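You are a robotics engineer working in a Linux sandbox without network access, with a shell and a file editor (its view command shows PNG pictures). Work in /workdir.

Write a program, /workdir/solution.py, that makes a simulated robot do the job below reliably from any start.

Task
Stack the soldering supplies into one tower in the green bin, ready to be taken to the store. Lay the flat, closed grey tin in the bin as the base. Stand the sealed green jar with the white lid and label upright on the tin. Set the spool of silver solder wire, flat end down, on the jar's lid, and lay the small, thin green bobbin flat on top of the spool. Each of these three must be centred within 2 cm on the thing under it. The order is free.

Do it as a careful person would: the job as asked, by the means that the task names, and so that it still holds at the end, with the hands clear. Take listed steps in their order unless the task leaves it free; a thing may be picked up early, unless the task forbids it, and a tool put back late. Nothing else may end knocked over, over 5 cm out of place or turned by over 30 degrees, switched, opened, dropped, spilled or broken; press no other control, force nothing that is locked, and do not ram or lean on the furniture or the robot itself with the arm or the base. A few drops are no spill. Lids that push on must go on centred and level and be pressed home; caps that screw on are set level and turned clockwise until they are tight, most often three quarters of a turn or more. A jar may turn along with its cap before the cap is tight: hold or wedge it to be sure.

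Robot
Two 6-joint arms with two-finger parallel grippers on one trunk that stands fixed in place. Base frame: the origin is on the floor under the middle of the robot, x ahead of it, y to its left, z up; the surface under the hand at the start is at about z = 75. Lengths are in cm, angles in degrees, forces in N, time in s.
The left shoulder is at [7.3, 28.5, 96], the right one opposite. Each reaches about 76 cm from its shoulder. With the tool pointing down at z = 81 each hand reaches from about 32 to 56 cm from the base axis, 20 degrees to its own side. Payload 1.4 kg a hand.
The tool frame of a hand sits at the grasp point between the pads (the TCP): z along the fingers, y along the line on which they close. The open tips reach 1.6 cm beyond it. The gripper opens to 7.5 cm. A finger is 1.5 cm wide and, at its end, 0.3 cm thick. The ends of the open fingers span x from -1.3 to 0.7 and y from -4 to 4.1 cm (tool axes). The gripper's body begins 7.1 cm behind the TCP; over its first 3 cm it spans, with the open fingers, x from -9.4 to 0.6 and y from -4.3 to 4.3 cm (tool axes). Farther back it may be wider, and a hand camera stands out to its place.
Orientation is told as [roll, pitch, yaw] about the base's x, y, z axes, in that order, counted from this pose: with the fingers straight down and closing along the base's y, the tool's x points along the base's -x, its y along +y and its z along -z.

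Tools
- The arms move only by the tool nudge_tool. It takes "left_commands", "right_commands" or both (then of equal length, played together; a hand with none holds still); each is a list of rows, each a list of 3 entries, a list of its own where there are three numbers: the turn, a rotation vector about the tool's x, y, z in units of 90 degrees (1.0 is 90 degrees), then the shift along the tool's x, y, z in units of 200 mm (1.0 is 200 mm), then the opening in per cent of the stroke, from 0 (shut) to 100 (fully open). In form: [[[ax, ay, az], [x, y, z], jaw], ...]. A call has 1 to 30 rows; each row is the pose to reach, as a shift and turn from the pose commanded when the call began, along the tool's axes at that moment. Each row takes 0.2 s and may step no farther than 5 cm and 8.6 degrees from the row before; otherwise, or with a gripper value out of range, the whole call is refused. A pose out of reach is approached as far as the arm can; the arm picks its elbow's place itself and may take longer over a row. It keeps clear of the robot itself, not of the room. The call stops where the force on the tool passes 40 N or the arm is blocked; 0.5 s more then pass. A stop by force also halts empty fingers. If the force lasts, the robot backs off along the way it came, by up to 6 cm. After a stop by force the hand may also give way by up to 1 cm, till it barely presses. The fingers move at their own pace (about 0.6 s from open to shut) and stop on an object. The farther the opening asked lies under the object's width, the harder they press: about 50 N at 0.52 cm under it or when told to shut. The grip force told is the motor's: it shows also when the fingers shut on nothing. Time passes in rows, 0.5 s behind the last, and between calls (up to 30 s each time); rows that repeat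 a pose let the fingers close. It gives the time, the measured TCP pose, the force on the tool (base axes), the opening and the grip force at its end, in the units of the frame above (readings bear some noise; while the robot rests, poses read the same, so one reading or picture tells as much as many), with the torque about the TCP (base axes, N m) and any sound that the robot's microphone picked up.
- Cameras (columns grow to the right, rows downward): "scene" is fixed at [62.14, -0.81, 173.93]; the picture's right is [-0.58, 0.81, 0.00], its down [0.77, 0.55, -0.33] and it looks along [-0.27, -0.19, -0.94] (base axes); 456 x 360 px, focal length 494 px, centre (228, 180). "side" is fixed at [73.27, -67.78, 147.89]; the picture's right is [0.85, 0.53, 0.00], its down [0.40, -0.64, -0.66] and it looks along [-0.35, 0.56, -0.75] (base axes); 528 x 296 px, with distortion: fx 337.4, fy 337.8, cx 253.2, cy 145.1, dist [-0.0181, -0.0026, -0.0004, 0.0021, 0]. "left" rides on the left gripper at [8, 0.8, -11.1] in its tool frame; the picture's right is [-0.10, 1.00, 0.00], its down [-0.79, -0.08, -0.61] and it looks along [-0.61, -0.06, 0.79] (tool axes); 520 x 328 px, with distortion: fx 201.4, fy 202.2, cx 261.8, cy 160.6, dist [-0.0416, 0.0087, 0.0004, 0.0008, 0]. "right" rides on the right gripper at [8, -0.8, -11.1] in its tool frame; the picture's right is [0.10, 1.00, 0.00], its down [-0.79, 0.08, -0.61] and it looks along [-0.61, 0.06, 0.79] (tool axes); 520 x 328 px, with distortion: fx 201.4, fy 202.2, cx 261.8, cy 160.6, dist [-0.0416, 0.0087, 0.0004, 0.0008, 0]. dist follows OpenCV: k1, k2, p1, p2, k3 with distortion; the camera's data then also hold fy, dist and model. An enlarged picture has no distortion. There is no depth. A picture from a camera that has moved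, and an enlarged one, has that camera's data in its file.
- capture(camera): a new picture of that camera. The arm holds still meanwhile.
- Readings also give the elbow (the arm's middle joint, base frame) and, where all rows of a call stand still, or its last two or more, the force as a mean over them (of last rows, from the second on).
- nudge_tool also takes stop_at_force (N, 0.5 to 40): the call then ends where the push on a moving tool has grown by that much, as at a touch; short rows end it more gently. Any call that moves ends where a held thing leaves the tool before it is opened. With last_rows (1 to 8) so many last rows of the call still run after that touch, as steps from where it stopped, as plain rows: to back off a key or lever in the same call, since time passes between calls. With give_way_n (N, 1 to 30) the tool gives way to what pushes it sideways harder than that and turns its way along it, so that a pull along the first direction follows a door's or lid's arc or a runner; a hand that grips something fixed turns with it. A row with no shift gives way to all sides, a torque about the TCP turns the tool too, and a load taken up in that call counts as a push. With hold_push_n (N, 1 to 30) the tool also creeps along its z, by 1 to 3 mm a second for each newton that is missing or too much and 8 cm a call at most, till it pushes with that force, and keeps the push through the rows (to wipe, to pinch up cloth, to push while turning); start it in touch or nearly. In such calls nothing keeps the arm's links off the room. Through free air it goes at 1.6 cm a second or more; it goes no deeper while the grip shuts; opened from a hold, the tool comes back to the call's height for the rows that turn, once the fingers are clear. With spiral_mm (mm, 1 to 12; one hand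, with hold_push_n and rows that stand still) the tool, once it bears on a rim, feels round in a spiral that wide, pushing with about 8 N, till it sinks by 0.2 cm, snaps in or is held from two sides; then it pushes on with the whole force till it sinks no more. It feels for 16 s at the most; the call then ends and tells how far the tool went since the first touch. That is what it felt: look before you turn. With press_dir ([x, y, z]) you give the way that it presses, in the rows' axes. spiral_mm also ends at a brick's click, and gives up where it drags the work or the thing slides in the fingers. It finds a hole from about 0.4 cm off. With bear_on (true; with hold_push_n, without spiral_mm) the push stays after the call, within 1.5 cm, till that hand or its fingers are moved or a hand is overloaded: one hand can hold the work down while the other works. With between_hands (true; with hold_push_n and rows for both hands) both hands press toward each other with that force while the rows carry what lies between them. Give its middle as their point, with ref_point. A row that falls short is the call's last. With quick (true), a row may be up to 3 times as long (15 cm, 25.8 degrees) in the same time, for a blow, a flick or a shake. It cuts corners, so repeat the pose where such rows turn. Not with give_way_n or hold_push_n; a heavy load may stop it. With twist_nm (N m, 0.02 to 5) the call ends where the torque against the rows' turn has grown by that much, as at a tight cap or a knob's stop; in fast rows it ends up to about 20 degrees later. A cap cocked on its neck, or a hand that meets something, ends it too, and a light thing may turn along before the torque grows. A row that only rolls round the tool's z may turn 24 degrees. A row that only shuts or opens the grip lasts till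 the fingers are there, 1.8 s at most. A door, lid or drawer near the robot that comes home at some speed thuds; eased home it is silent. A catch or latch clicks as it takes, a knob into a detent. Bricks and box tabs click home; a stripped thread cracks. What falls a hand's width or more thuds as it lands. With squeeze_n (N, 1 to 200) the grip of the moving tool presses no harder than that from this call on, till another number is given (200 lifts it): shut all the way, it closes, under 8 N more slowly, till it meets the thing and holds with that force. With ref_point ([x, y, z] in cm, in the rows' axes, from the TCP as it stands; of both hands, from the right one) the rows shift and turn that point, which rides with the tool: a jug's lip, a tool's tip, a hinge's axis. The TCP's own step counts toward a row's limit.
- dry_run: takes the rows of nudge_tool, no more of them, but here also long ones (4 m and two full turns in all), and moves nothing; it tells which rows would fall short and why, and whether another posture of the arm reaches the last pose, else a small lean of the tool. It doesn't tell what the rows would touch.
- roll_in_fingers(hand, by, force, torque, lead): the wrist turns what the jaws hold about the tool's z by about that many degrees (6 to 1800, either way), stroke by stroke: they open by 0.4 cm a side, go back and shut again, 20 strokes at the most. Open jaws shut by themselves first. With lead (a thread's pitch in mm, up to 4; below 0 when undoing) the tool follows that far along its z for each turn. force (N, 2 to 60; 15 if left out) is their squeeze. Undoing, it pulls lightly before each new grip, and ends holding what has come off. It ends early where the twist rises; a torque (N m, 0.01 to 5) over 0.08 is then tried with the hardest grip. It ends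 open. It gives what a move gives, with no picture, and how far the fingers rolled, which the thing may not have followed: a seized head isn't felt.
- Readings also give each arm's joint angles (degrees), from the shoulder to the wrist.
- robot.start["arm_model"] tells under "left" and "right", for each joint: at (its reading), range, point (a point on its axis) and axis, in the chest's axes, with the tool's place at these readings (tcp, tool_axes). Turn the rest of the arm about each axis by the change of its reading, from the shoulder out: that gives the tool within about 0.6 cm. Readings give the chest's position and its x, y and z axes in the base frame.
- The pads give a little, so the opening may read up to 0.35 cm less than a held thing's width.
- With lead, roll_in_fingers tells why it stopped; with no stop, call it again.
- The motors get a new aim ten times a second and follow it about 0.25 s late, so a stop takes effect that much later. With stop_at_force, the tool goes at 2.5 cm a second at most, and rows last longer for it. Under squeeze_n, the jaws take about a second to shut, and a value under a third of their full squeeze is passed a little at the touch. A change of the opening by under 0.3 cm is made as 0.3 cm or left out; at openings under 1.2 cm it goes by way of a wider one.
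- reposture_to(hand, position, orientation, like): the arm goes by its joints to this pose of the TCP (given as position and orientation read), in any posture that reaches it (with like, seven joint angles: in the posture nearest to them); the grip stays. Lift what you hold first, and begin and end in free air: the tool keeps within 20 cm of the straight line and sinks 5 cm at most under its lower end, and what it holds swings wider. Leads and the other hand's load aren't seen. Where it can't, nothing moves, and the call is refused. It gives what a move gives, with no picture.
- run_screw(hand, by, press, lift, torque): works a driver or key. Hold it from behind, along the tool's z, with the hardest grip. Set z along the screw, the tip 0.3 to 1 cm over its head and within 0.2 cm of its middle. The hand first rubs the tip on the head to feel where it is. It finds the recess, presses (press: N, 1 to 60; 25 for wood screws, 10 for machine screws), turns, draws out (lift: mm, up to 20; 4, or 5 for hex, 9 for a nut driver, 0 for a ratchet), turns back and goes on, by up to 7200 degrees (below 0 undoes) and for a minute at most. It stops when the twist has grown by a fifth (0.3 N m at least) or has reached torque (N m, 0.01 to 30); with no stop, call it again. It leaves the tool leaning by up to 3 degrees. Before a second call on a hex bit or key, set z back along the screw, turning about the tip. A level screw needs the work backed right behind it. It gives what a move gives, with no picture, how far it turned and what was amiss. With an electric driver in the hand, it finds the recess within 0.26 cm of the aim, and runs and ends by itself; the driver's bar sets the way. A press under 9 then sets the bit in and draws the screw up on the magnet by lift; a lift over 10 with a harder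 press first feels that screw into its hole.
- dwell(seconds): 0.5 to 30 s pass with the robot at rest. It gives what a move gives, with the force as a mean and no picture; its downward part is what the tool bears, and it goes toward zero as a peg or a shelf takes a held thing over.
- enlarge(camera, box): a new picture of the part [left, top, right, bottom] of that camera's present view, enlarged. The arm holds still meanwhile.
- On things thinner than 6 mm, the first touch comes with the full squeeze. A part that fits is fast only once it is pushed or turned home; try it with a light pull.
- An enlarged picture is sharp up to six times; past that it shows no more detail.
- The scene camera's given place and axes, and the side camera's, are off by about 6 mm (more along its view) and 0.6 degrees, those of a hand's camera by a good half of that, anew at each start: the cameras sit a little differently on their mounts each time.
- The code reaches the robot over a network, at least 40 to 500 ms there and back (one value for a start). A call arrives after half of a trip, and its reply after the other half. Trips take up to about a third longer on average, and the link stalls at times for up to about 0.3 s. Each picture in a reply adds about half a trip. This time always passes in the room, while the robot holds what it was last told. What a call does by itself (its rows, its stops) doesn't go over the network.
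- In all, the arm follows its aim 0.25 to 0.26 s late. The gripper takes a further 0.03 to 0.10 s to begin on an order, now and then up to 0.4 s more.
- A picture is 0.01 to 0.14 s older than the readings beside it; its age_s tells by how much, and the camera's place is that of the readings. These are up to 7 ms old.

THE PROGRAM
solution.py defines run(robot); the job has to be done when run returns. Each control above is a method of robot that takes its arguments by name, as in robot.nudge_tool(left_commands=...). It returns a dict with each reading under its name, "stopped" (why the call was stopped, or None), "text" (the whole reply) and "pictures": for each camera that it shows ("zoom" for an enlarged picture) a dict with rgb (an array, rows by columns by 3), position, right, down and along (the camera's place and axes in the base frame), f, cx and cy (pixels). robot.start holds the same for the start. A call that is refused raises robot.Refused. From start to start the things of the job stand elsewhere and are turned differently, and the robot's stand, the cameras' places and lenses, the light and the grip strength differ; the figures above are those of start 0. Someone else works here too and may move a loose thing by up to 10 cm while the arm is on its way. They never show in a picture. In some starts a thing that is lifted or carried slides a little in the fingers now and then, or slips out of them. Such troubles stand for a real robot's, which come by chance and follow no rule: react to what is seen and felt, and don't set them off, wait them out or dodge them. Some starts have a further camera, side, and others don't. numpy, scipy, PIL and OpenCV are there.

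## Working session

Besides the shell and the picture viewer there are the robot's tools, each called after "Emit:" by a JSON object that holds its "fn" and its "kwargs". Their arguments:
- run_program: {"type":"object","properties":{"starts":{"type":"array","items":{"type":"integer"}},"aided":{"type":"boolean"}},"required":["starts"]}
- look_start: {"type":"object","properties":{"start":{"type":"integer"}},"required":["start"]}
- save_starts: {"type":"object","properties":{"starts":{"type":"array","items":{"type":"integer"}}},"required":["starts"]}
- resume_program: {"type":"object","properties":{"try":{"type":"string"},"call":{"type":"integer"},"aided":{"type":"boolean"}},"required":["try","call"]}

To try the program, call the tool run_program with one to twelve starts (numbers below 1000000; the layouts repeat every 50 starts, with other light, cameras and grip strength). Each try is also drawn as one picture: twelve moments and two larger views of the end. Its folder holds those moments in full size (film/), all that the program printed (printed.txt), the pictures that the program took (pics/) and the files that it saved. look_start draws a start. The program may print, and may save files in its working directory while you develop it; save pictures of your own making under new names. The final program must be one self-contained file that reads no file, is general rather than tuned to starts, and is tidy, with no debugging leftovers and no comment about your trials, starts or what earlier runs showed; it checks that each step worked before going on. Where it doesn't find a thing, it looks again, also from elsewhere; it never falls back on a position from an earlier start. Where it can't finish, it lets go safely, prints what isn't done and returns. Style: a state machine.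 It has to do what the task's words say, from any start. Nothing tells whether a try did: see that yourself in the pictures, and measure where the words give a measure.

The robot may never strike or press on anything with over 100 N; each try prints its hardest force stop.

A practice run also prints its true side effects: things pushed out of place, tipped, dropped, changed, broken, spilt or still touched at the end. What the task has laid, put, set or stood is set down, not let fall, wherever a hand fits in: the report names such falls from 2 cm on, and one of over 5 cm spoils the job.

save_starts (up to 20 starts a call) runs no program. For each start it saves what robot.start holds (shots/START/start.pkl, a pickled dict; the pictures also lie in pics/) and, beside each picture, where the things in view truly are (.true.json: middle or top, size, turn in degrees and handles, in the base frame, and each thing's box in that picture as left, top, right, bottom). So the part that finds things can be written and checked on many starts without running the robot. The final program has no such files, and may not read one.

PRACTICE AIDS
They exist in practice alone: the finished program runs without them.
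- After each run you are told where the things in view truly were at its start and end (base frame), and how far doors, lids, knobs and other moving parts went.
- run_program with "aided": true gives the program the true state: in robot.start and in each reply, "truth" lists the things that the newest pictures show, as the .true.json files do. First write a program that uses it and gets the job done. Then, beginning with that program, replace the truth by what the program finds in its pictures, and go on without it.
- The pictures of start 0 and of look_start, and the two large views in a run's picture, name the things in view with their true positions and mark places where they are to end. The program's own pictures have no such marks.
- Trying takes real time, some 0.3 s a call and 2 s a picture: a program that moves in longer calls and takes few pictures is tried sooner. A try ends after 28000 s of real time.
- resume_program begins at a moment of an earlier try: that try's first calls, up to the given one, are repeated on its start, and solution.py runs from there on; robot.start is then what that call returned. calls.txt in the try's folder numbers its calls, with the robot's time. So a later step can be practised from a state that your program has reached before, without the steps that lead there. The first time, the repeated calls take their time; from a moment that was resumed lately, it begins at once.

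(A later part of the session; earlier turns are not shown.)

```bash
cd /workdir && cat src/f_hand.py src/x_debug.py; cat replay.py
```

```text
# ---------------------------------------------------------------------------
# Driving a hand
# ---------------------------------------------------------------------------

TOOL_AT_ZERO = np.diag([-1.0, 1.0, -1.0])
MOST_ROWS, MOST_TURN = 30, 6.5
SQUEEZE = 40.0
JOINT_STIFFNESS = np.array([8000, 8000, 8000, 1000, 1000, 1000])  # N cm per radian
JOINT_FRICTION = np.radians([0.2, 0.75, 0.55, 0.4, 0.35, 0.3])  # how far each joint trails for it
BIAS_SPREAD = np.diag(np.r_[np.radians([0.6, 0.6, 1.0, 2.0, 2.0, 2.0]), 0.8, 0.8, 0.8] ** 2)


class Trouble(Exception):
    """A step did not go as it should have."""


class Hand:
    """One arm. `read` is the tool's pose by the motors, `aim` the commanded one, `pose` where it truly is."""

    def __init__(self, robot, name):
        self.robot, self.name = robot, name
        self.side = 1 if name == "left" else -1
        chest = np.array(robot.start["chest position"])
        self.stand = chest + np.array(robot.start["arm_model"][name]["point"][0]) * [1, 1, 0]
        self.bias = np.zeros(9)  # errors of the six joints' readings, and a shift of the whole arm
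        self.bias_spread = BIAS_SPREAD
        self.mount = None  # the camera's pose on the tool
        self.checked_at = None  # the pose read when a picture last confirmed the bias
        self.load, self.grip = None, None  # what it holds, and that thing's pose in the tool's frame
        self.parked = False
        self.adrift = False  # whether the robot may count its rows from another command than `aim`
        self.bad_spots = []  # where it has met with trouble
        self.leeway = 0.0  # how much of the margin to the ends of its reach it may use up
        self.take_readings(robot.start)
        self.aim, self.jaw = self.read, STROKE

    def take_readings(self, reply):
        self.read = np.eye(4)
        turn = Rotation.from_euler("xyz", reply[f"{self.name}_orientation"], degrees=True)
        self.read[:3] = np.column_stack([turn.as_matrix() @ TOOL_AT_ZERO, reply[f"{self.name}_position"]])
        self.opening = reply[f"{self.name}_width"]

    @property
    def holding(self):
        return self.load is not None and any(-1.5 < self.opening - width < 0.8 for width in self.load.widths)

    def bearing(self, places):
        way = places - self.base
        return np.degrees(np.arctan2(way[..., 1], way[..., 0]))

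    def distance(self, places):
        return np.linalg.norm((places - self.base)[..., :2], axis=-1)

    def spheres(self):
        centres, radii = Posture(self.base, self.pose[None]).spheres(self.side, self.opening)
        return centres[0], radii

    # -- where it truly is ----------------------------------------------------

    def jacobian(self, read):
        return Posture(self.stand, read[None]).jacobians()[0]

    def effect_of_bias(self, read):
        return np.hstack([self.jacobian(read), np.eye(6, 3)])

    @property
    def base(self):
        return self.stand + self.bias[6:]

    @property
    def pose(self):
        return twisted(self.read, self.effect_of_bias(self.read) @ self.bias)

    def reading_for(self, pose):
        read = pose
        for _ in range(3):
            read = twisted(pose, -self.effect_of_bias(read) @ self.bias)
        return read

    @property
    def doubt(self):
        """How far off `pose` may be, in cm and in degrees."""
        if self.checked_at is None:
            return 0.6, 4.0
        way, turn = gap_between(self.checked_at, self.read)
        return min(0.15 + 0.01 * way + 0.006 * turn, 0.6), min(0.4 + 0.02 * way + 0.02 * turn, 2.0)

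    def correct(self, twist):
        """Explains an error seen in the pose by the likeliest change of the bias."""
        effect = self.effect_of_bias(self.read)
        gain = self.bias_spread @ effect.T @ np.linalg.inv(effect @ self.bias_spread @ effect.T)
        self.bias += gain @ twist
        self.bias_spread = (np.eye(9) - gain @ effect) @ self.bias_spread + 0.1 * BIAS_SPREAD
        self.checked_at = self.read

    # -- moving ---------------------------------------------------------------

    def play(self, aims, pace, **options):
        """Commands the poses one after the other, with as many rows between them as the pace asks for."""
        path = [self.aim]
        for aim in aims:
            start, (way, turn) = path[-1], gap_between(path[-1], aim)
            count = int(max(way / (1.3 * pace), turn / (1.25 * MOST_TURN))) + 1
            path += [twisted(start, (k + 1) / count * twist_between(start, aim)) for k in range(count)]
        for first in range(1, len(path), MOST_ROWS):
            some = path[first:first + MOST_ROWS]
            steps = inverse(self.aim) @ np.array(some)
            turns = Rotation.from_matrix(steps[:, :3, :3]).as_rotvec(degrees=True)
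            rows = [[(turn / 90).tolist(), (step[:3, 3] / 20).tolist(), 100 * self.jaw / STROKE]
                    for turn, step in zip(turns, steps)]
            reply = self.robot.nudge_tool(**{f"{self.name}_commands": rows}, **options)
            self.take_readings(reply)
            self.aim = self.read if reply["stopped"] else some[-1]
            self.adrift |= "out of reach" in reply["text"]
            if reply["stopped"]:
                self.bad_spots.append(spot_of(self.pose))
                raise Trouble(f"the {self.name} arm {reply['stopped']}")
            if self.load and not self.holding:
                raise Trouble(f"the {self.load.name} has left the fingers")

    def sag(self, jacobian):
        """How far the load's weight holds each joint back."""
        return jacobian[2] * (self.load.weight if self.load else 0.0) / JOINT_STIFFNESS

    def leads(self, reads):
        """How far the command must be ahead at each of these readings, for the load and the joints' friction."""
        jacobian = self.jacobian(self.read)
        drag = np.linalg.pinv(jacobian) @ twist_between(self.read, self.aim) - self.sag(jacobian)
        for before, read in zip([self.read, *reads], reads):
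            jacobian = self.jacobian(read)
            drag = drag + 2 * np.linalg.pinv(jacobian) @ twist_between(before, read)
            drag = np.clip(drag, -JOINT_FRICTION, JOINT_FRICTION)
            yield jacobian @ (self.sag(jacobian) + drag)

    def readings_along(self, spots, pace):
        corners = np.vstack([spot_of(self.pose), spots])
        legs = np.diff(corners, axis=0)
        rows = np.maximum(np.linalg.norm(legs[:, :3], axis=1) / pace, np.linalg.norm(legs[:, 3:], axis=1) / MOST_TURN)
        marks = np.r_[0, np.cumsum(np.ceil(rows + 1e-6))]
        times = np.unique(np.r_[0.3, np.arange(1, marks[-1] + 1), marks[-1] - 0.3])
        path = tool_pose(np.column_stack([np.interp(times, marks, column) for column in corners.T]))
        return [self.reading_for(pose) for pose in path]

    def follow(self, spots, pace):
        """Goes through the spots in free air, at so many cm a row."""
        self.parked = False
        reads = self.readings_along(spots, pace)
        self.play([twisted(read, lead) for read, lead in zip(reads, self.leads(reads))], pace)
        way, turn = gap_between(reads[-1], self.read)
        if self.adrift or way > 1.6 or turn > 4:
            self.fall_short_of(reads[-1])

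    def go_on(self, spot, pace):
        """Goes on the same way as last, with the lead that the command has proved to need."""
        lead, reads = twist_between(self.read, self.aim), self.readings_along(spot, pace)
        self.play([twisted(read, lead) for read in reads], pace)
        if self.adrift:
            self.fall_short_of(reads[-1])

    def fall_short_of(self, read):
        """The robot's command stays behind by as much as the arm could not follow."""
        self.aim, self.adrift = twisted(self.aim, twist_between(read, self.read)), False

    def shift(self, shift, pace=1.0):
        self.follow(displaced(spot_of(self.pose), shift), pace)

    def bear_down(self, spot):
        """Hands the load's weight over to what is under it; tells how far above the spot the hand comes to rest."""
        jacobian = self.jacobian(self.read)
        aim = twisted(shifted(self.aim, spot[:3] - self.pose[:3, 3]), -jacobian @ self.sag(jacobian))
        for depth in (0.5, 0.9, 1.3, 1.8):
            self.play([shifted(aim, -depth * UP)], 0.35)
            above = self.pose[2, 3] - spot[2]
            if above + depth + 0.2 * self.load.weight > 0.45:
                break
        self.play([shifted(aim, (above + 0.4) * UP)], 0.6)  # fingertips that press would drag the support as they open
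        return above

    def set_jaws(self, opening):
        self.jaw = opening
        self.play([self.aim], 1.0, squeeze_n=SQUEEZE)

    # -- its camera -----------------------------------------------------------

    def view(self, tint):
        """A new picture, placed in the tool's frame."""
        view = View(self.robot.capture(camera=self.name)["pictures"][self.name], tint)
        view.pose = inverse(self.read) @ view.pose if self.mount is None else self.mount
        if self.mount is None:
            fingers = view.fit(FINGERS, np.eye(4), (0.6, 0.6, 0.6, 0.35, 0.35, 0.35))
            if fingers.match > 0.7:
                view.pose = self.mount = inverse(fingers.pose) @ view.pose
        for side in (-1, 1):
            view.blank((FINGER_HULL + [0, self.opening / 2, 0]) * [1, side, 1], 2)
        view.blank(PALM_HULL, 4)
        return view

    def examine_load(self, view):
        """Finds in such a picture how the load now sits in the fingers."""
        pads = np.array([0, 0, 0.8])
        down = -self.pose[2, :3] * [1, 0, 1]
        best = view.fit(self.load, self.grip, (0.15, 0.1, 0.15, 1.5, 1.5, 1.5), slack=0.2, hinge=pads)
        match, closeness = max(best.match + 0.1, 0.7), best.closeness + 0.05
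        for sunk, tilt in grid([0, 0.6, 1.2], [0, -12, 12]) if match < 0.98 else []:
            start = nudged(np.r_[sunk * down, 0, np.radians(tilt), 0], pads) @ self.grip
            body = view.fit(self.load, start, (0.5, 0.1, 0.5, 1.5, 8, 1.5), slack=0.4, hinge=pads)
            if body.confirmed and body.match > match and body.closeness > closeness:
                best, closeness = body, body.closeness
        if best.confirmed:
            self.grip = best.pose
        return best


import pickle, time, traceback
np.set_printoptions(precision=2, suppress=True, linewidth=200)
_NAMES={TIN:'desiccant tin',JAR:'cold paste jar',SPOOL:'solder spool',BOBBIN:'solder wick bobbin',BIN:'green pass bin',JAR.twin:'cold paste jar',SPOOL.twin:'solder spool'}
tilt_of=lambda pose:np.degrees(np.arccos(np.clip(pose[2, 2], -1, 1)))
_N=lambda s:s.name[8:11].upper() if s in TOPPLED else s.name[:3]
class _Rob:
    def __init__(s,r): s.r=r;s.start=r.start;s.Refused=r.Refused;s.n=0;s.log=[('start',{},r.start)];s.last=r.start;s.t=0
    def __getattr__(s,k):
        def f(**kw):
            s.n+=1;out=getattr(s.r,k)(**kw);s.log.append((k,kw,out));s.last=out;s.t=out.get('t',s.t)
            if k=='nudge_tool' and (out['stopped'] or any(w in out['text'] for w in ('short','reach','command'))): print('   TEXT',out['text'].split('right_elbow')[-1][25:500].replace('\n',' / '))
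            return out
        return f
def _wrap(cls,name,post):
    f=getattr(cls,name)
    def g(self,*a,**k):
        out=f(self,*a,**k);post(self,out,*a,**k);return out
    setattr(cls,name,g)
_OBS=[]
def _obs(self,out,view,doubt,pivot,seek=(),extra=()):
    seen,tw=out;T={t['name']:t for t in _R.last.get('truth') or []};o=[]
    for s,b in seen.items():
        if b.shown>0.05:
            t=T.get(_NAMES.get(s));e=''
            if t and s in self.things: e=' e%+.1f,%+.1f'%tuple(self.things[s].place[:2]-t.get('centre',t.get('top'))[:2])
            o.append('%s%s m%.2f s%.1f%s'%(_N(s),'' if b.confirmed else '?',b.match,b.shown,e))
    for b in extra:
        t=T.get(_NAMES.get(b.shape));p=b.pose
        o.append('HELD m%.2f tilt%.0f'%(b.match,tilt_of(p))+(' e%+.1f,%+.1f,%+.1f'%tuple(Body(b.shape,p).middle-t['centre']-[0,0,.15*(b.shape is JAR)])+' tt%s'%t.get('tilt') if t else ''))
    print('  #%d look'%_R.n,tw[:3].round(1),np.degrees(tw[3:]).round(1),' | '.join(o))
    _OBS.append((_R.n,view.pose.copy(),np.packbits(view.clear>.5),[(b.shape.name,b.pose,b.confirmed) for b in [*seen.values(),*extra]]))
_wrap(Bench,'observe',_obs)
def _fol(self,out,spots,pace,**k):
    g=np.atleast_2d(spots);e=twist_between(tool_pose(g[-1]),self.pose);l=twist_between(self.read,self.aim)
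    print('  #%d %s to(%d)'%(_R.n,self.name[0],len(g)),g[-1].round(1),'err',e[:3].round(1),'%.1f'%np.degrees(np.linalg.norm(e[3:])),'lead',l[:3].round(1),np.degrees(l[3:]).round(1))
_wrap(Hand,'follow',_fol);_wrap(Hand,'go_on',_fol)
_wrap(Hand,'bear_down',lambda s,o,p:print('  #%d down'%_R.n,(s.pose[:3,3]-p[:3]).round(2),(spot_of(s.pose)-p)[3:].round(1)))
_wrap(Hand,'set_jaws',lambda s,o,w:print('  #%d jaws %.1f -> %.2f F%s z%.2f'%(_R.n,w,s.opening,_R.last[s.name+'_finger_force'],s.pose[2,3])))
def _st(name):
    def p(self,out):
        x=''
        if name=='survey': x=' front %.1f '%self.bench.furniture.front+' '.join('%s%s'%(_N(s),b.place.round(1)) for s,b in self.things.items())+' mounts '+str([None if h.mount is None else h.mount[:3,3].round(2).tolist() for h in self.hands])
        if name=='choose' and self.move: x=' cost %.1f take %s leave %s'%(self.move.cost,self.move.take.round(0),self.move.leave.round(0))
        if name in('check','inspect'): x=' '.join(' %s%s'%(_N(s),b.place.round(1)) for s,b in self.things.items() if s in TOWER and (b.place[2]>75.1 or s is getattr(self.move,'shape',0)))
        if name=='check' and self.move.purpose in (Purpose.RAKE,Purpose.DRAG): print('RESULT',self.move.purpose.name,'bank',self.move.take[5],'from',self.move.origin[:2,3].round(1),'planned',(self.move.target-self.move.origin)[:2,3].round(1),'got',(self.things[TIN].pose-self.move.origin)[:2,3].round(1))
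        if x or out in (State.CHOOSE,): print('[%s -> %s] t=%.0f cpu=%.0f%s'%(name,out.name,_R.t,time.process_time(),x))
    _wrap(Job,name,p)
for _s in State:
    if _s is not State.FINISH: _st(_s.name.lower())
def run(robot):
    global _R
    _R=_Rob(robot)
    try:
        with open('debug.txt','w',buffering=1) as f,contextlib.redirect_stdout(f): Job(_R).run()
    finally:
        print(''.join(l for l in open('debug.txt') if l[:3].isupper() and l[0]!='[' or l.startswith(('Not','The'))),end='')
        pickle.dump((_R.log,_OBS),open('log.pkl','wb'))
"""replay.py RUN [upto]: feeds logged replies to the current code"""
import sys,os; os.environ["OPENBLAS_NUM_THREADS"]="1"
import glob,pickle
from util import tile,rundir
exec(''.join(open(f).read() for f in sorted(glob.glob('/workdir/src/[a-w]_*.py'))+['/workdir/src/x_debug.py']))
class End(BaseException): pass
class Fake:
    replay=True
    class Refused(Exception): pass
    def __init__(s,run,upto=9999):
        s.log,s.obs=pickle.load(open(rundir(run)+'/log.pkl','rb'));s.start=s.log[0][2];s.i=0;s.upto=upto
    def __getattr__(s,k):
        def f(**kw):
            s.i+=1
            if s.i>=len(s.log) or s.i>s.upto or s.log[s.i][0]!=k: raise End(s.i,k)
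            return s.log[s.i][2]
        return f
def replay(run,upto=9999,quiet=False):
    global _R
    import io,contextlib
    _R=_Rob(Fake(run,upto));j=Job(_R)
    with contextlib.redirect_stdout(io.StringIO() if quiet else sys.stdout):
        try: j.run()
        except End as e: print('END',e)
    return j
if __name__=='__main__': replay(sys.argv[1],*map(int,sys.argv[2:]))
```

```bash
cd /workdir && sed -n 1,290p src/e_plan.py
```

```text
# ---------------------------------------------------------------------------
# Planning
# ---------------------------------------------------------------------------

SHELF_SETBACK, SHELF_HEIGHTS, BENCH_DEPTH, PLATFORM_FRONT = 40.3, (101.8, 105.3), 68.0, 16.2
LEANS = np.array([-10, 0, 8, 15, 20, 25, 30, 34, 38, 41, 44, 47, 50])
RIGHTING_LEANS = np.array([-46, -42, -38, -34, -30, 44, 48, 52, 56, 60])
BIN_PLAY = 3.6  # the bin may stay this far from where it stood
RAKE_RUN_UP = 1.3  # the fingertips come down this far beside an edge that they are to push
EASY, EXTRA_MOVE = 7.0, 3.0  # costs: of a move that needs no second thought, and of making one move more
ARMS_LENGTH = 69.0  # a tin farther from an arm's base may only be drawn nearer
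BANKED_STANCES = np.vstack([grid([70, 90, 105], [0], [-40, -52, -60, -64]) * side for side in (-1, 1)])
POKING_STANCES = np.vstack([grid([-30, 0, 30], [10, 25, 40], [0]), BANKED_STANCES])
SPOT_WEIGHTS = np.array([1, 1, 1, 0.15, 0.3, 0.3])
PLATFORM, MAST = Box([-9, -44.5, 78], [PLATFORM_FRONT, 44.5, 86.5]), Box([-10, -5, 80], [1, 5, 170])


class Furniture:
    """The shelf over the back of the bench, the wall behind it, and the robot's own platform and mast."""

    def __init__(self, front):
        self.front = front
        self.solids = [Box([front + SHELF_SETBACK, -150, SHELF_HEIGHTS[0]], [200, 150, SHELF_HEIGHTS[1]]),
                       Box([front + SHELF_SETBACK + 7, -150, SHELF_HEIGHTS[1]], [200, 150, 120]),
                       Box([front + BENCH_DEPTH, -150, 0], [200, 150, 150]), PLATFORM, MAST]


class Purpose(enum.Enum):
    STACK = "set it on the tower"
    RELAY = "put it down at a better place"
    RIGHT = "stand it up"
    RAKE = "push it to where it can be gripped"
    DRAG = "draw it nearer by its lid"
    SLIDE = "slide it along the bench"


@dataclasses.dataclass
class Move:
    """A hand takes a thing, which lies at `origin`, at one spot and leaves it, at `target`, at another."""

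    cost: float
    purpose: Purpose
    hand: object
    shape: Shape
    take: np.ndarray
    leave: np.ndarray
    origin: np.ndarray
    target: np.ndarray


def cheapest(moves):
    return min((move for move in moves if move and np.isfinite(move.cost)), key=lambda move: move.cost, default=None)


def displaced(spots, shift):
    return spots + np.concatenate([shift, np.zeros_like(shift)], -1)


def opening_for(shape):
    return min(STROKE, shape.width + 2.2)


def tower_z(level):
    return BENCH_Z + BIN.floor + sum(shape.height for shape in TOWER[:level])


def lift_over(shape, foot_z):
    """How far a hand must rise from a thing to be clear of it, and to bring it over the bin's rim."""
    over_rim = BENCH_Z + BIN.height + 1.5 - foot_z if foot_z > BENCH_Z + 0.2 else 0.0
    return max(shape.height - shape.tip + 1.0, over_rim)


def gap_to(body, centres, radii):
    """Least distance from each row of spheres to a body (no more than 6 cm is told)."""
    offsets = centres - body.place
    near = (offsets[..., 2] - radii < body.shape.height + 8.5) & (
        np.hypot(offsets[..., 0], offsets[..., 1]) - radii < body.shape.radius + 6)
    points = offsets[near] @ body.pose[:3, :3]
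    gaps = np.full(near.shape, 20.0)
    gaps[near] = np.min([solid.distance(points) for solid in body.shape.solids], axis=0)
    return np.minimum((gaps - radii).min(-1), 6.0)


def ways_to_hold(shape, righting):
    """Rows of: lean, distance behind the thing's middle, yaw against its own. Righting adds a quarter turn of lean."""
    if righting:
        leans = RIGHTING_LEANS - (90 * np.sign(RIGHTING_LEANS) if shape.round else 0)
        return np.column_stack([leans, 0 * leans, (0 if shape.round else 180) * (leans > 0)])
    if shape in TOPPLED:
        return grid([0, 15, 30], [0], [0, 90, 180, 270])
    return grid(LEANS, [0, 1.5, 3.0] if shape is TIN else [0], [0])


def grip_spots(hand, shape, poses, turns=np.arange(-105, 106, 15), righting=False):
    """Spots at which a thing can be gripped (its poses x ways to hold it x yaws), and a cost for each way."""
    places = poses[:, None, None, :3, 3]
    lean, offset, turn = ways_to_hold(shape, righting).T[..., None]
    if shape.round:
        yaws = hand.bearing(places) + np.asarray(turns)
    else:
        yaws = yaw_of(poses)[:, None, None] + turn + ([0, 180] if shape is TIN else [0])
    ahead = offset + (0.3 if shape.tip > 1 else 0.1 + 0.85 * np.sin(np.radians(lean)))
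    tip = max(shape.tip, 0.4 if poses[0, 2, 3] > BENCH_Z + 1 else 0.0)  # not down beside a thing that bears it
    tcp = places - ahead[..., None] * heading(yaws) + (tip + tip_depth(lean))[..., None] * UP
    return spots_at(tcp, yaws, lean), (offset / 2) ** 2


def pushed(body, contacts, shifts):
    """Where a flat thing gets to when it is pushed at each contact by each shift: steps x pushes poses."""
    yaw, arm = np.full(len(contacts), yaw_of(body.pose)), local(body.pose, contacts)
    track = []
    for part in np.arange(1, 5) / 4:
        lever = arm[:, :1] * heading(yaw) + arm[:, 1:2] * heading(yaw + 90)
        yaw = yaw + np.degrees(np.cross(lever, shifts / 4)[:, 2] / (body.shape.radius ** 2 + dot(arm, arm)))
        lever = arm[:, :1] * heading(yaw) + arm[:, 1:2] * heading(yaw + 90)
        track.append(upright(contacts + part * shifts - lever, yaw))
    return np.array(track)


def poking_spots(tips, bearing, stances):
    """Spots that bring shut fingertips to places, in stances told as yaw against the arm's bearing, lean and bank."""
    spots = spots_at(tips, bearing + stances[:, 0], stances[:, 1], stances[:, 2])
    return displaced(spots, -FINGER_TIP[0, 1] * tool_pose(spots)[:, :3, 2])


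class Layout:
    """The bench as it is, or as it would be, and what the hands can do in it."""

    def __init__(self, hands, furniture, things):
        self.hands, self.furniture, self.things = hands, furniture, things

    def without(self, *shapes):
        return Layout(self.hands, self.furniture, {s: b for s, b in self.things.items() if s not in shapes})

    def after(self, shape, target):
        """The layout once a thing has gone to a target, with all that is in it."""
        motion = target @ inverse(self.things[shape].pose)
        changed = {s: Body(s, motion @ b.pose, b.doubt) for s, b in self.things.items()
                   if s is shape or (shape is BIN and self.in_bin(b.place))}
        return Layout(self.hands, self.furniture, self.things | changed)

    def in_bin(self, place):
        return BIN in self.things and (abs(local(self.things[BIN].pose, place)[:2]) < BIN.inner).all()

    def under(self, place):
        """The things that bear one standing at a place."""
        return [s for s, b in self.things.items() if s in TOWER and b.place[2] + s.height < place[2] + 0.5
                and gap_to(b, np.array([[*place[:2], b.middle[2]]]), 0.0) < 0.5]

    def over(self, shape):
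        """The things that stand on one, the topmost first."""
        above = [s for s, b in self.things.items() if s in TOWER and shape in self.under(b.place)]
        return sorted(above, key=lambda s: -self.things[s].place[2])

    def room_round(self, shape, poses):
        """Distance from a thing at each pose to the nearest other thing."""
        centres = carry(poses, shape.spheres[:, :3])
        gaps = [gap_to(body, centres, shape.spheres[:, 3]) for body in self.without(shape).things.values()]
        return np.min([np.full(centres.shape[:-2], 6.0)] + gaps, axis=0)

    def slack(self, hand, spots, opening, touching=()):
        """What each spot has to spare (cm) in reach and in distance from everything about."""
        poses = tool_pose(spots)
        slack = 1.5 * (Posture(hand.base, poses).spare + hand.leeway)
        within = slack > -1
        if not within.any():
            return slack
        posture = Posture(hand.base, poses[within])
        centres, radii = posture.spheres(hand.side, opening)
        gripper, rest = slice(2 * len(FINGER_SPHERES) + len(PALM_SPHERES)), slice(2 * len(FINGER_SPHERES), None)
        guarded = PLATFORM.distance(posture.as_read(centres[:, gripper], hand.bias)) - radii[gripper]
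        radii[rest] += 0.4
        gaps = [slack[within], 2 * (centres[:, rest, 2] - radii[rest] - BENCH_Z).min(1),
                guarded.min(1) + hand.leeway - 0.5]  # the robot keeps off its own body by its readings
        gaps += [(solid.distance(centres) - radii).min(1) - 0.3 for solid in self.furniture.solids]
        for shape, body in self.things.items():
            part = rest if shape in touching else slice(None)
            gaps.append(gap_to(body, centres[:, part], radii[part]) + (0.6 if shape in touching else -0.15))
        slack[within] = np.min(gaps, axis=0)
        return slack

    def strain(self, hand, spots, shifts, opening, touching=()):
        """The cost of using each spot at all the given shifts from it; endless where one is not possible."""
        slack = np.full(len(spots), 9.0)
        for shift in shifts:
            alive = slack > 0
            slack[alive] = np.minimum(slack[alive], self.slack(hand, displaced(spots, shift)[alive], opening, touching))
        roll = Posture(hand.base, tool_pose(spots)).roll
        cost = ((spots[:, 4] - 20) / 22) ** 2 + (roll / 65) ** 2 + 1.5 * np.maximum(2.0 - slack, 0) ** 2
        for spot in hand.bad_spots:
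            cost += 5 * np.exp(-((wrap(spots - spot) * SPOT_WEIGHTS) ** 2).sum(1) / 25)
        return np.where(slack > 0, cost + (0.4 if hand.parked else 0.0), np.inf)

    # -- taking and leaving ---------------------------------------------------

    def grip_strain(self, hand, shape, spots, place):
        lift = lift_over(shape, place[2])
        shifts = [part * lift * UP for part in ((0, 1, 0.5) if lift > 3 else (0, 1))]
        return self.without(shape).strain(hand, spots, shifts, opening_for(shape), self.under(place))

    def grips(self, hand, shape, poses, **options):
        """For each pose of a thing and each way to hold it: the best spot's cost, and that spot."""
        spots, cost = grip_spots(hand, shape, poses, **options)
        cost = cost + self.grip_strain(hand, shape, spots.reshape(-1, 6), poses[0, :3, 3]).reshape(spots.shape[:3])
        return cost.min(2), np.take_along_axis(spots, cost.argmin(2)[..., None, None], 2)[:, :, 0]

    def transfer(self, purpose, shape, targets, extra, **options):
        """The best way to take a thing from where it is to one of the targets, each of which has an extra cost."""
        moves, origin, righting = [], self.things[shape].pose, purpose is Purpose.RIGHT
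        for hand in self.hands:
            take_cost, take = self.grips(hand, shape, origin[None], righting=righting)
            if np.isfinite(take_cost).any() and len(targets):
                load = shape.twin if righting else shape
                leave_cost, leave = self.without(shape).grips(hand, load, targets, righting=righting, **options)
                cost = take_cost + leave_cost + extra[:, None]
                i, way = np.unravel_index(cost.argmin(), cost.shape)
                moves.append(Move(cost[i, way], purpose, hand, shape, take[0, way], leave[i, way], origin, targets[i]))
        return cheapest(moves)

    def leaving_spot(self, move):
        """The spot that sets the load, as it now sits in the fingers, level on its target; or None."""
        hand, place = move.hand, move.target[:3, 3]
        if self.without(*self.under(place)).room_round(move.shape, move.target[None])[0] < 0:
            return None
        turn, tilt = grid([0, -5, 5] if move.shape is TIN else [0, -12, 12, -24, 24], np.arange(-21, 22, 1.5)).T
        spots = spots_at(np.zeros(3), move.leave[3] + turn, spot_of(inverse(hand.grip))[4] + tilt)
        spots[:, :3] = place - (tool_pose(spots) @ hand.grip)[:, :3, 3]
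        for margin in (0.0, 0.7):
            cost = self.grip_strain(hand, move.shape, displaced(spots, margin * UP), place)
            cost += (tilt / 2.5) ** 2 + (turn / turn.max()) ** 2
            if np.isfinite(cost).any():
                return spots[cost.argmin()]
        return None

    # -- the tower's site -----------------------------------------------------

    def building_cost(self, places, level):
        """The cost of setting down everything from a level up, for a tower at each place."""
        bare = self.without(*TOWER)
        total = np.zeros(len(places))
        for level in range(level, len(TOWER)):
            poses = upright(np.column_stack([places[:, :2], np.full(len(places), tower_z(level))]))
            costs = [bare.grips(hand, TOWER[level], poses, turns=[-30, 0, 30])[0] for hand in self.hands]
            total += np.min(costs, (0, 2))
        return total

    def targets(self, level):
        """Poses at which the thing of a level may be left, and what each costs for the rest of the tower."""
        if level:
            return upright([*self.things[TOWER[level - 1]].place[:2], tower_z(level)])[None], np.zeros(1)
        offsets, yaws = grid([-3.4, -1.7, 0], [-2.2, 0, 2.2], [BIN.floor]), np.arange(-60.0, 61, 10)
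        poses = upright(offsets[:, None], yaws)
        corners = carry(poses, grid([-5, 5], [-2.75, 2.75], [0]))
        room = (BIN.inner - abs(corners[..., :2])).min((2, 3))
        later = self.building_cost(carry(self.things[BIN].pose, offsets), 1) + 0.08 * dot(offsets, offsets)
        cost = later[:, None] + 2.5 * np.maximum(1.8 - room, 0) ** 2
        usable = (room > 0.7) & np.isfinite(cost)
        return self.things[BIN].pose @ poses[usable], cost[usable]

    def leaving_costs(self, level):
        """For each hand and each way to hold the thing of a level, the cost of building on from there."""
        targets, later = self.targets(level)
        if not len(targets):
            return np.full((len(self.hands), 1), np.inf)
        return np.array([(self.grips(hand, TOWER[level], targets)[0] + later[:, None]).min(0) for hand in self.hands])

    def stack(self, level):
        targets, later = self.targets(level)
        return self.transfer(Purpose.STACK, TOWER[level], targets, later - min(later, default=0))

    def site_cost(self, level):
        if level:
            return self.building_cost(self.things[TOWER[level - 1]].place[None], level)[0]
        return self.without(*TOWER).leaving_costs(0).min()

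    def bin_shift(self, level, home):
        """Where to slide the bin so that the tower is within easy reach; None if it is well where it is."""
        best_cost, best = self.site_cost(level) - (12 if level else 7), None
        pose = self.things[BIN].pose
        for pull, aside in [(3.0, 0), (2.6, 1.5), (2.6, -1.5), *grid([6, 9, 12, 15], [0, 3, -3])]:
            shift = np.array([-pull, aside, 0.0])
            cost = 0.25 * np.linalg.norm(shift) + (5 if np.linalg.norm(pose[:3, 3] + shift - home) > BIN_PLAY else 0)
            if cost < best_cost and pose[0, 3] - pull - 12 > self.furniture.front and self.without(*TOWER).slide(shift):
                cost += 1.5 * len(self.in_bins_way(shift)) + self.after(BIN, shifted(pose, shift)).site_cost(level)
                if cost < best_cost:
                    best_cost, best = cost, shift
        return best
```

```bash
cd /workdir && sed -n 290,570p src/e_plan.py; cat src/d_arm.py
```

```text
    def in_bins_way(self, shift):
        track = np.array([shifted(self.things[BIN].pose, part * shift) for part in (0.25, 0.5, 0.75, 1)])
        centres = carry(track, BIN.spheres[:, :3])
        return [s for s in TOWER if s in self.things and not self.in_bin(self.things[s].place)
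                and gap_to(self.things[s], centres, BIN.spheres[:, 3]).min() < 1.0]

    def slide(self, shift):
        """The best way to slide the bin by one of its long walls."""
        pose, opening = self.things[BIN].pose, opening_for(BIN)
        x, y, turn, lean = grid([-7.8, -6.5, -4, 0, 4, 6.5, 7.8], [-7.5, 7.5], [0, 180], np.arange(0, 61, 4)).T
        spots = spots_at(carry(pose, np.column_stack([x, y, BIN.tip + tip_depth(lean)])), yaw_of(pose) + turn, lean)
        target, lift, moves = shifted(pose, shift), lift_over(BIN, BENCH_Z) * UP, []
        for hand in self.hands:
            cost = sum(self.after(BIN, shifted(pose, way)).strain(hand, spots, [way, way + lift], opening, [BIN])
                       for way in (0 * shift, shift / 2, shift))
            centres, radii = Posture(hand.base, tool_pose(spots)).spheres(hand.side, opening)
            cost[gap_to(self.things[BIN], centres, radii) < 0.5] = np.inf
            take = spots[cost.argmin()]
            moves.append(Move(cost.min(), Purpose.SLIDE, hand, BIN, take, displaced(take, shift), pose, target))
        return cheapest(moves)

    # -- moves that only prepare another --------------------------------------

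    def free_places(self, shape, later=None):
        """Places on the bench, away from the bin and out of the way of a later move."""
        nearest = max(self.furniture.front + shape.radius + 3, 28)
        places = grid(np.arange(nearest, 58, 4), np.arange(-36, 37, 4), [BENCH_Z])
        for middle in [self.things[BIN].place] + ([later.origin[:3, 3], later.target[:3, 3]] if later else []):
            places = places[(abs(places - middle)[:, :2] > [shape.radius + 14, shape.radius + 11]).any(1)]
        if later:
            ends = Posture(later.hand.base, tool_pose([later.take, later.leave]))
            centres, radii = ends.spheres(later.hand.side, STROKE)
            gaps = cdist(places + shape.height / 2 * UP, centres.reshape(-1, 3)) - np.tile(radii, 2)
            places = places[gaps.min(1) > shape.radius + 3.5]
        return places

    def put_away(self, move):
        """The move, changed so that the load goes onto the nearest free part of the bench; or None."""
        places = self.free_places(move.shape)
        poses = upright(places, move.hand.bearing(places))
        cost = np.linalg.norm(places - move.hand.pose[:3, 3], axis=1)
        cost += 3 * (6 - self.room_round(move.shape, poses)) ** 2
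        for target in poses[np.argsort(cost)[:40]]:
            leave = spots_at(target[:3, 3], yaw_of(target), move.leave[4])
            other = dataclasses.replace(move, purpose=Purpose.RELAY, leave=leave, target=target)
            if self.leaving_spot(other) is not None:
                return other
        return None

    def spare_poses(self, shape, hand, turns, later=None):
        """The best poses for a thing on free parts of the bench within a hand's easy reach, and their costs."""
        places = self.free_places(shape, later)
        poses = upright(places[:, None], hand.bearing(places)[:, None] + turns).reshape(-1, 4, 4)
        room, places = self.room_round(shape, poses), poses[:, :3, 3]
        way = np.linalg.norm(places - self.things[shape].place, axis=1)
        cost = 0.06 * way + 0.3 * (6 - room) ** 2 + 0.3 * np.maximum(abs(hand.distance(places) - 48) - 10, 0)
        best = [i for i in np.argsort(cost) if room[i] > 2 and way[i] > 3][:40 * len(turns)]
        return poses[best], cost[best]

    def relay(self, shape, later=None, onward=None):
        """The best way to put a thing on a free part of the bench; `onward` holds its leaving costs, if known."""
        if onward is None:
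            onward = np.array([[0.3 * np.linalg.norm(self.things[BIN].place - hand.base)] for hand in self.hands])
            onward -= onward.min()
        builder, onward = min(zip(self.hands, onward), key=lambda pair: pair[1].min())
        poses, cost = self.spare_poses(shape, builder, [-50, -25, 0, 25, 50] if shape is TIN else [0], later)
        if not len(poses):
            return None
        onward = (self.grips(builder, shape, poses, turns=[-30, 0, 30])[0] + onward).min(1)
        return self.transfer(Purpose.RELAY, shape, poses, cost + onward, turns=[-40, 0, 40])

    def stand_up(self, shape):
        return cheapest(self.transfer(Purpose.RIGHT, shape, *self.spare_poses(shape, hand, [0])) for hand in self.hands)

    def righting(self, shape):
        """The best way to stand a toppled thing up, or to lay it so that this can be done."""
        options = [self.stand_up(shape)]
        for hand in self.hands:
            poses, cost = self.spare_poses(shape, hand, [-135, -90, 90, 135, 180])
            if len(poses):
                onward = self.grips(hand, shape, poses, righting=True)[0].min(1)
                move = self.transfer(Purpose.RELAY, shape, poses, cost + onward - min(onward.min(), 50))
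                then = move and self.after(shape, move.target).stand_up(shape)
                options.append(then and dataclasses.replace(move, cost=EXTRA_MOVE + 0.3 * move.cost + then.cost))
        return cheapest(options)

    def ease(self, poses):
        """The most slack that any grip has on the tin at each pose, up to what is ample."""
        best, heights = [], np.outer([0, lift_over(TIN, BENCH_Z)], UP)
        for hand in self.hands:
            spots = displaced(grip_spots(hand, TIN, poses)[0][:, 4::3, :, None], heights)
            slack = self.without(TIN).slack(hand, spots.reshape(-1, 6), opening_for(TIN))
            best.append(slack.reshape(len(poses), -1, 2).min(2).max(1))
        return np.minimum(np.max(best, axis=0), 3.5)

    def progress(self, track):
        """For each track of the tin's poses: its ease at the end, and, if it is clear, how much better that end is."""
        ends = np.concatenate([self.things[TIN].pose[None], track[-1]])
        ease, room = self.ease(ends), self.room_round(TIN, ends)
        distance = np.min([hand.distance(ends[:, :3, 3]) for hand in self.hands], axis=0)
        merit = ease + 0.4 * room - 0.35 * np.maximum(distance, 54)
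        clear = (self.room_round(TIN, track).min(0) > min(1.0, room[0])) & (ends[1:, 0, 3] > self.furniture.front + 8)
        return ease[1:], (merit[1:] - merit[0]) * clear

    def rake(self):
        """The best way to push or hook the tin, with shut fingers, toward where it can be gripped."""
        tin = self.things[TIN]
        rim = np.vstack([grid([-4.1, -2, 0, 2, 4.1], [s * 2.75], [0], [s * 90], [-25, 0, 25], [2.5, 5, 8])
                         for s in (-1, 1)]
                        + [grid([s * 5], [-1.4, 1.4], [0], [90 - s * 90], [-25, 0, 25], [2.5, 5, 8]) for s in (-1, 1)])
        contacts, outward = carry(tin.pose, rim[:, :3]), yaw_of(tin.pose) + rim[:, 3]
        ways, lengths = -heading(outward + rim[:, 4]), rim[:, 5:]
        track = pushed(tin, contacts, ways * lengths)
        slant = abs(wrap(yaw_of(track[-1]) - yaw_of(tin.pose)) - rim[:, 4])
        ease, gain = self.progress(track)
        useful = (slant < 36) & (gain > 0.7) & ((ease > 1.5) | (track[-1, :, 0, 3] < tin.place[0] + 0.3))
        moves = []
        for hand in self.hands:
            bearing = hand.bearing(tin.place)
            usable = useful & ((hand.distance(tin.place) < ARMS_LENGTH) | (abs(wrap(outward - bearing)) < 72))
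            if not usable.any():
                continue
            i, k = grid(np.flatnonzero(usable), range(len(POKING_STANCES))).astype(int).T
            spots = poking_spots((contacts - RAKE_RUN_UP * ways)[i] + 0.6 * UP, bearing, POKING_STANCES[k])
            shifts = (ways * (lengths + RAKE_RUN_UP))[i]
            cost = self.strain(hand, spots, [0 * UP, 2.5 * UP, shifts / 2, shifts], 0.0, [TIN])
            cost += (0.25 * lengths[:, 0] + (slant / 25) ** 2 - 1.2 * gain)[i] + (spots[:, 5] / 55) ** 4
            n = cost.argmin()
            moves.append(Move(cost[n], Purpose.RAKE, hand, TIN, spots[n], displaced(spots[n], shifts[n]),
                              tin.pose, track[-1, i[n]]))
        return cheapest(moves)

    def drag(self):
        """The best way to draw the tin nearer with the flat of a finger on its lid, which slips part of the way."""
        tin, moves = self.things[TIN], []
        lid = grid(np.linspace(-4.4, 4.4, 17), np.linspace(-2.2, 2.2, 9), [TIN.height + 0.3])
        turn, length = grid([-40, -20, 0, 20, 40], [4.5, 8]).T
        i, k = grid(range(len(lid)), range(len(BANKED_STANCES))).astype(int).T
        for hand in self.hands:
            bearing = hand.bearing(tin.place)
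            shifts = -length[:, None] * heading(bearing + turn)
            track = upright(tin.place + np.multiply.outer([0.25, 0.5, 0.75], shifts), yaw_of(tin.pose))
            _, gain = self.progress(track)
            spots = poking_spots(carry(tin.pose, lid)[i], bearing, BANKED_STANCES[k])
            for j in np.flatnonzero(gain > 0.7):
                way = (unit(shifts[j]) @ tin.pose[:3, :3])[:2]
                to_edge = (([5, 2.75] - np.sign(way) * lid[:, :2]) / np.maximum(abs(way), 1e-3)).min(1)
                cost = self.strain(hand, spots, [0 * UP, 1.2 * UP, shifts[j]], 0.0, [TIN]) - 1.2 * gain[j]
                cost += 10 * np.maximum(3 - to_edge, 0)[i] + 0.3 * np.maximum(52 - abs(spots[:, 5]), 0)
                n = cost.argmin()
                moves.append(Move(cost[n], Purpose.DRAG, hand, TIN, spots[n], displaced(spots[n], shifts[j]),
                                  tin.pose, track[1, j]))
        return cheapest(moves)

    def prepare_site(self, level, home):
        """The next step in bringing the bin within reach, if that is needed."""
        shift = self.bin_shift(level, home)
        if shift is None:
            return None
        blockers = self.in_bins_way(shift)
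        move = None if blockers else self.slide(shift)
        if not move and not blockers:
            blockers = [s for s in TOWER[level:] if s in self.things and self.without(s).slide(shift)]
        return move or cheapest(self.relay(s, self.without(*TOWER).slide(shift)) for s in blockers)

    def fetch(self, level):
        """The best way to take the thing of a level: straight to the tower, or else to a better place first."""
        direct = self.stack(level)
        if direct and direct.cost < EASY:
            return direct
        onward = self.leaving_costs(level) - min(self.targets(level)[1], default=0) + EXTRA_MOVE
        return cheapest([direct, self.relay(TOWER[level], onward=onward)])

    def next_move(self, level):
        """What to do next toward setting down the thing of a level; None if nothing helps."""
        clutter = [s for below in TOWER[:level + 1] for s in self.over(below) if s in TOWER[level + 1:]]
        if clutter:
            return self.relay(clutter[0])
        best = self.fetch(level)
        if best and best.cost < EASY:
            return best
        helpers = [self.rake() or self.drag()] if TOWER[level] is TIN else []
        for other in (s for s in TOWER[level + 1:] if s in self.things):
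            freed = self.without(other).fetch(level)
            if freed and (not best or freed.cost + EXTRA_MOVE < best.cost):
                helpers.append(self.relay(other, freed))
        options = [best]
        for move in filter(None, helpers):
            then = self.after(move.shape, move.target).fetch(level)
            cost = EXTRA_MOVE + 0.3 * max(move.cost, 0) + 0.2 * move.shape.weight + (then.cost if then else 50)
            options.append(dataclasses.replace(move, cost=cost))
        return cheapest(options)

    # -- ways through the air -------------------------------------------------

    def flight_slack(self, hand, spots):
        """Slack at each spot with the load and the other arm counted in, and the height of the lowest part."""
        poses = tool_pose(spots)
        layout = self.without(hand.load)
        slack = layout.slack(hand, spots, hand.opening)
        centres, radii = Posture(hand.base, poses).spheres(hand.side, hand.opening)
        lowest = (centres[..., 2] - radii).min(1)
        if hand.load:
            load = carry(poses @ hand.grip, hand.load.spheres[:, :3])
            slack = np.minimum(slack, layout.room_round(hand.load, poses @ hand.grip))
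            lowest = np.minimum(lowest, (load[..., 2] - hand.load.spheres[:, 3]).min(1))
        other = next(h for h in self.hands if h is not hand)
        parts, sizes = other.spheres()
        big, bigger = radii > 1.35, sizes > 1.35
        apart = cdist(centres[:, big].reshape(-1, 3), parts[bigger]) - sizes[bigger]
        apart = (apart.min(1).reshape(len(spots), -1) - radii[big]).min(1) - 2.5
        return np.min([slack, apart, lowest - BENCH_Z], axis=0), lowest

    def route(self, hand, goal):
        """Spots that lead a hand to a goal, well clear of everything and, where it can be, above it; or None."""
        start = spot_of(hand.pose)
        nodes = [start, goal]
        for end in (start, goal):
            away = -heading(np.array([end[3], hand.bearing(end[:3])]))
            nodes += [displaced(end, lift * UP) for lift in (2, 4, 6, 9, 12, 15)]
            nodes += [displaced(end, lift * UP + back * way)
                      for lift, back, way in itertools.product([0, 3, 6, 9, 13], [5, 11], away)]
        random = np.random.default_rng(0)
        between = start + random.uniform(0, 1, (160, 1)) * (goal - start)
        between += random.normal(0, 1, between.shape) * [7, 7, 0, 20, 8, 0] - [3, 0, 0, 0, 0, 0]
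        between[:, 2] = random.uniform(83, 97, len(between))
        nodes = np.vstack([nodes, between])
        slack, _ = self.flight_slack(hand, nodes)
        start_slack, goal_slack = slack[:2]
        nodes = nodes[(slack > 0.3) | (np.arange(len(nodes)) < 2)][:110]
        length = cdist(nodes * SPOT_WEIGHTS, nodes * SPOT_WEIGHTS) + 1e-3

        def toll(slack, lowest):
            return 1 + 0.8 * np.maximum(3 - slack, 0) ** 2 + 0.5 * np.clip(BENCH_Z + 8 - lowest, 0, 3)

        def true_cost(i, j):
            spots = np.linspace(nodes[i], nodes[j], int(length[i, j] / 0.8) + 2)
            slack, lowest = self.flight_slack(hand, spots)
            from_start, from_goal = cdist(nodes[:2] * SPOT_WEIGHTS, spots * SPOT_WEIGHTS)
            least = np.minimum(start_slack + 0.15 * from_start, goal_slack + 0.15 * from_goal) - 0.5
            return np.inf if (slack < np.minimum(least, 0.3)).any() else 3 + length[i, j] * toll(slack, lowest).mean()

        node_toll = np.minimum(toll(*self.flight_slack(hand, nodes)), 4)
        cost = 3 + length * (0.8 + 0.25 * (node_toll[:, None] + node_toll))
        checked = np.zeros(cost.shape, bool)
        for _ in range(700):
            total, before = dijkstra(cost, indices=1, return_predecessors=True)
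            if not np.isfinite(total[0]):
                break
            path = [0]
            while path[-1] != 1:
                path.append(before[path[-1]])
            fresh = [(i, j) for i, j in zip(path, path[1:]) if not checked[i, j]]
            if not fresh:
                return nodes[path[1:]]
            for i, j in fresh:
                cost[i, j] = cost[j, i] = true_cost(i, j)
                checked[i, j] = checked[j, i] = True
            cost[~checked] *= 1.003
        return None

    def vantage(self, hand, spot, lift):
        """A spot about so far above another and, if need be, behind it, from which its hand can look there."""
        lift = max(lift, BENCH_Z + JAR.height + 2.0 - (spot[2] - tip_depth(spot[4])))
        more, back, lean = grid([-3, 0, 2, 4], [1, 4, 7, 10, 14, 18], [0, -8, -16, 8]).T
        places = spot[:3] + (lift + more[:, None]) * UP - back[:, None] * heading(hand.bearing(spot[:3]))
        spots = spots_at(places, spot[3], spot[4] + lean, spot[5])
        slack, lowest = self.flight_slack(hand, spots)
        cost = 0.3 * back + 0.3 * abs(more) + 0.15 * abs(lean) + np.maximum(3 - slack, 0) ** 2
        return spots[(cost + 1.2 * np.maximum(BENCH_Z + JAR.height + 1.5 - lowest, 0)).argmin()]

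    def way_out(self, hand):
        """A spot near a hand, mostly above it, at which it has more room."""
        spot = spot_of(hand.pose)
        lift, back = grid([-1.5, 0.1, 2, 4], [0, 3]).T
        spots = displaced(spot, lift[:, None] * UP - back[:, None] * heading(hand.bearing(spot[:3])))
        slack, _ = self.flight_slack(hand, spots)
        return spots[(np.minimum(slack, 3) - 0.1 * abs(lift - 2) - 0.4 * back).argmax()]


# ---------------------------------------------------------------------------
# The arms: kinematics and outer shape
# ---------------------------------------------------------------------------

STROKE = 7.5
SHOULDER_OFFSET, UPPER_ARM, FOREARM, FOREARM_BEND = 2.0, 26.4, 25.22, 13.76
WRIST_LINK, WRIST_IN_TOOL = 7.4, np.array([-4.4, 0.0, -16.63])
LONGEST_STRETCH = 50.7
FINGER_TIP = np.array([[0.65, 1.6], [-0.45, 1.55]])  # its two corners: tool x, z

# Spheres that stand for a finger: tool x, distance outside its pad, tool z, radius.
FINGER_SPHERES = np.array([
    [0.45, 0.15, 1.4, 0.2], [-0.35, 0.15, 1.35, 0.2], [0.35, 0.2, 0.6, 0.3], [-1.0, 0.2, 0.6, 0.3],
    [0.3, 0.3, -0.3, 0.4], [-1.8, 0.3, -0.3, 0.4], [0.2, 0.4, -1.3, 0.5], [-1.2, 0.4, -1.3, 0.5],
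    [-2.6, 0.4, -1.3, 0.5], [0.0, 0.6, -2.4, 0.75], [-1.7, 0.6, -2.4, 0.7], [-3.3, 0.6, -2.4, 0.7],
    [-0.2, 0.9, -3.7, 1.05], [-2.4, 0.9, -3.7, 1.0], [-4.6, 0.9, -3.7, 1.0], [-0.4, 1.2, -5.4, 1.4],
    [-3.0, 1.2, -5.4, 1.3], [-5.5, 1.2, -5.4, 1.3], [-7.9, 1.2, -5.6, 1.3]])
# Spheres for the gripper's body and the camera on its stalk (left hand): tool x, y, z, radius.
PALM_SPHERES = np.vstack([
    grid([-8.2, -5.7, -3.1, -0.6], [-3.1, 0, 3.1], [-8.4], [1.7]), grid([-2.4, -0.4], [-2, 0, 2], [-6.5], [1.0]),
    grid([-4.4], [0], [-12, -15, -18], [3.2]), grid([0.5, 2, 3.5, 5, 6.5], [0.6], [-12.2], [0.9]),
    [[-8.0, 0, -11, 2.0], [8.7, 0.85, -12.0, 1.8]]])
# Spheres for the wrist's motors: outward, sideways, along the link from the wrist's middle, radius.
WRIST_SPHERES = np.vstack([grid([5.7, 8.6], [-1.3, 1.3], [-1.4, 1.4], [2.1]),
                           [[3.0, 0, -4.5, 2.6], [0, 0, -7.4, 4.2]]])
# Corners that enclose a finger (y counted from its pad) and the gripper's body.
FINGER_HULL = np.array([[0.65, 0, 1.6], [-0.6, 0, 1.6], [0.65, 0.3, 1.6], [0.62, 2.4, -5.2], [0.62, 2.4, -6.4],
                        [0.62, 0, -6.4], [-6.0, 0, -4.5], [-7.6, 0, -6.4], [-2.4, 0, -0.2]])
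PALM_HULL = grid([-9.4, 0.6], [-6.2, 6.2], [-10, -6.8])


def tip_depth(lean):
    """How far the fingertips reach below the TCP."""
    lean = np.radians(np.asarray(lean))[..., None]
    return (FINGER_TIP[:, 0] * np.sin(lean) + FINGER_TIP[:, 1] * np.cos(lean)).max(-1)


class Posture:
    """The joints of an arm for a stack of tool poses."""

    def __init__(self, base, poses):
        self.poses = poses
        x, z = poses[:, :3, 0], poses[:, :3, 2]
        self.wrist = carry(poses, WRIST_IN_TOOL[None])[:, 0]
        out = unit((self.wrist - base) * [1, 1, 0])
        self.hinge = np.cross(UP, out)
        self.link = unit(z - dot(z, self.hinge)[:, None] * self.hinge)
        self.knuckle = np.cross(self.link, self.hinge)
        self.cuff = self.wrist - WRIST_LINK * self.link
        self.base, self.shoulder = base, base + SHOULDER_OFFSET * out
        span = self.cuff - self.shoulder
        self.stretch = np.linalg.norm(span, axis=1)

        def corner(a, b, opposite):
            return np.degrees(np.arccos(np.clip((a * a + b * b - opposite ** 2) / (2 * a * b), -1, 1)))

        def pitch(v):
            return np.degrees(np.arctan2(dot(v, out), v[:, 2]))

        lift = pitch(span) - corner(UPPER_ARM, self.stretch, FOREARM)
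        bend = 180 - corner(UPPER_ARM, FOREARM, self.stretch) + FOREARM_BEND
        nod = wrap(pitch(self.link) - lift - bend)
        swing = np.degrees(np.arcsin(np.clip(dot(z, self.hinge), -1, 1)))
        self.roll = np.degrees(np.arctan2(dot(np.cross(x, -self.knuckle), z), dot(x, -self.knuckle)))
        lift_rad = np.radians(lift)[:, None]
        self.elbow = self.shoulder + UPPER_ARM * (np.sin(lift_rad) * out + np.cos(lift_rad) * UP)
        self.spare_angle = np.min([lift + 40, 118 - lift, 170 - bend, 88 - abs(nod), 80 - abs(swing),
                                   118 - abs(self.roll)], axis=0)

    @property
    def spare(self):
        """How far inside its reach the arm is (about cm; below zero it cannot get there)."""
        return np.minimum(LONGEST_STRETCH - self.stretch, (self.spare_angle - 3) / 4)

    def spheres(self, side, opening):
        """Centres (poses x spheres x 3) and radii; the fingers' spheres come first."""
        finger = FINGER_SPHERES + [0, opening / 2, 0, 0]
        hand = np.vstack([finger, finger * [1, -1, 1, 1], PALM_SPHERES * [1, side, 1, 1]])
        wrist = carry(frame(self.knuckle, self.hinge, self.link, self.wrist), WRIST_SPHERES[:, :3])
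        part = np.linspace(0, 0.8, 5)[:, None]
        links = [self.elbow[:, None] + part * (end - self.elbow)[:, None] for end in (self.cuff, self.shoulder)]
        centres = np.concatenate([carry(self.poses, hand[:, :3]), wrist, links[0], links[1][:, 1:4]], axis=1)
        return centres, np.r_[hand[:, 3], WRIST_SPHERES[:, 3], 7.0, 7.0, 6.2, 5.4, 4.6, 4.5, 4.5, 4.5]

    def jacobians(self):
        """Shift and turn of each tool pose for a turn of each joint."""
        axes = np.stack(np.broadcast_arrays(UP, *[self.hinge] * 3, self.knuckle, self.poses[:, :3, 2]), 1)
        points = np.stack(np.broadcast_arrays(self.base, self.shoulder, self.elbow, self.cuff, *[self.wrist] * 2), 1)
        return np.concatenate([np.cross(axes, self.poses[:, None, :3, 3] - points), axes], 2).swapaxes(1, 2)

    def as_read(self, points, bias):
        """Where motors with this bias take points of the hand (poses x points x 3) to be."""
        shift, turn = np.split((self.jacobians() @ bias[:6])[:, None], 2, axis=2)
        return points - bias[6:] - shift - np.cross(turn, points - self.poses[:, None, :3, 3])
```

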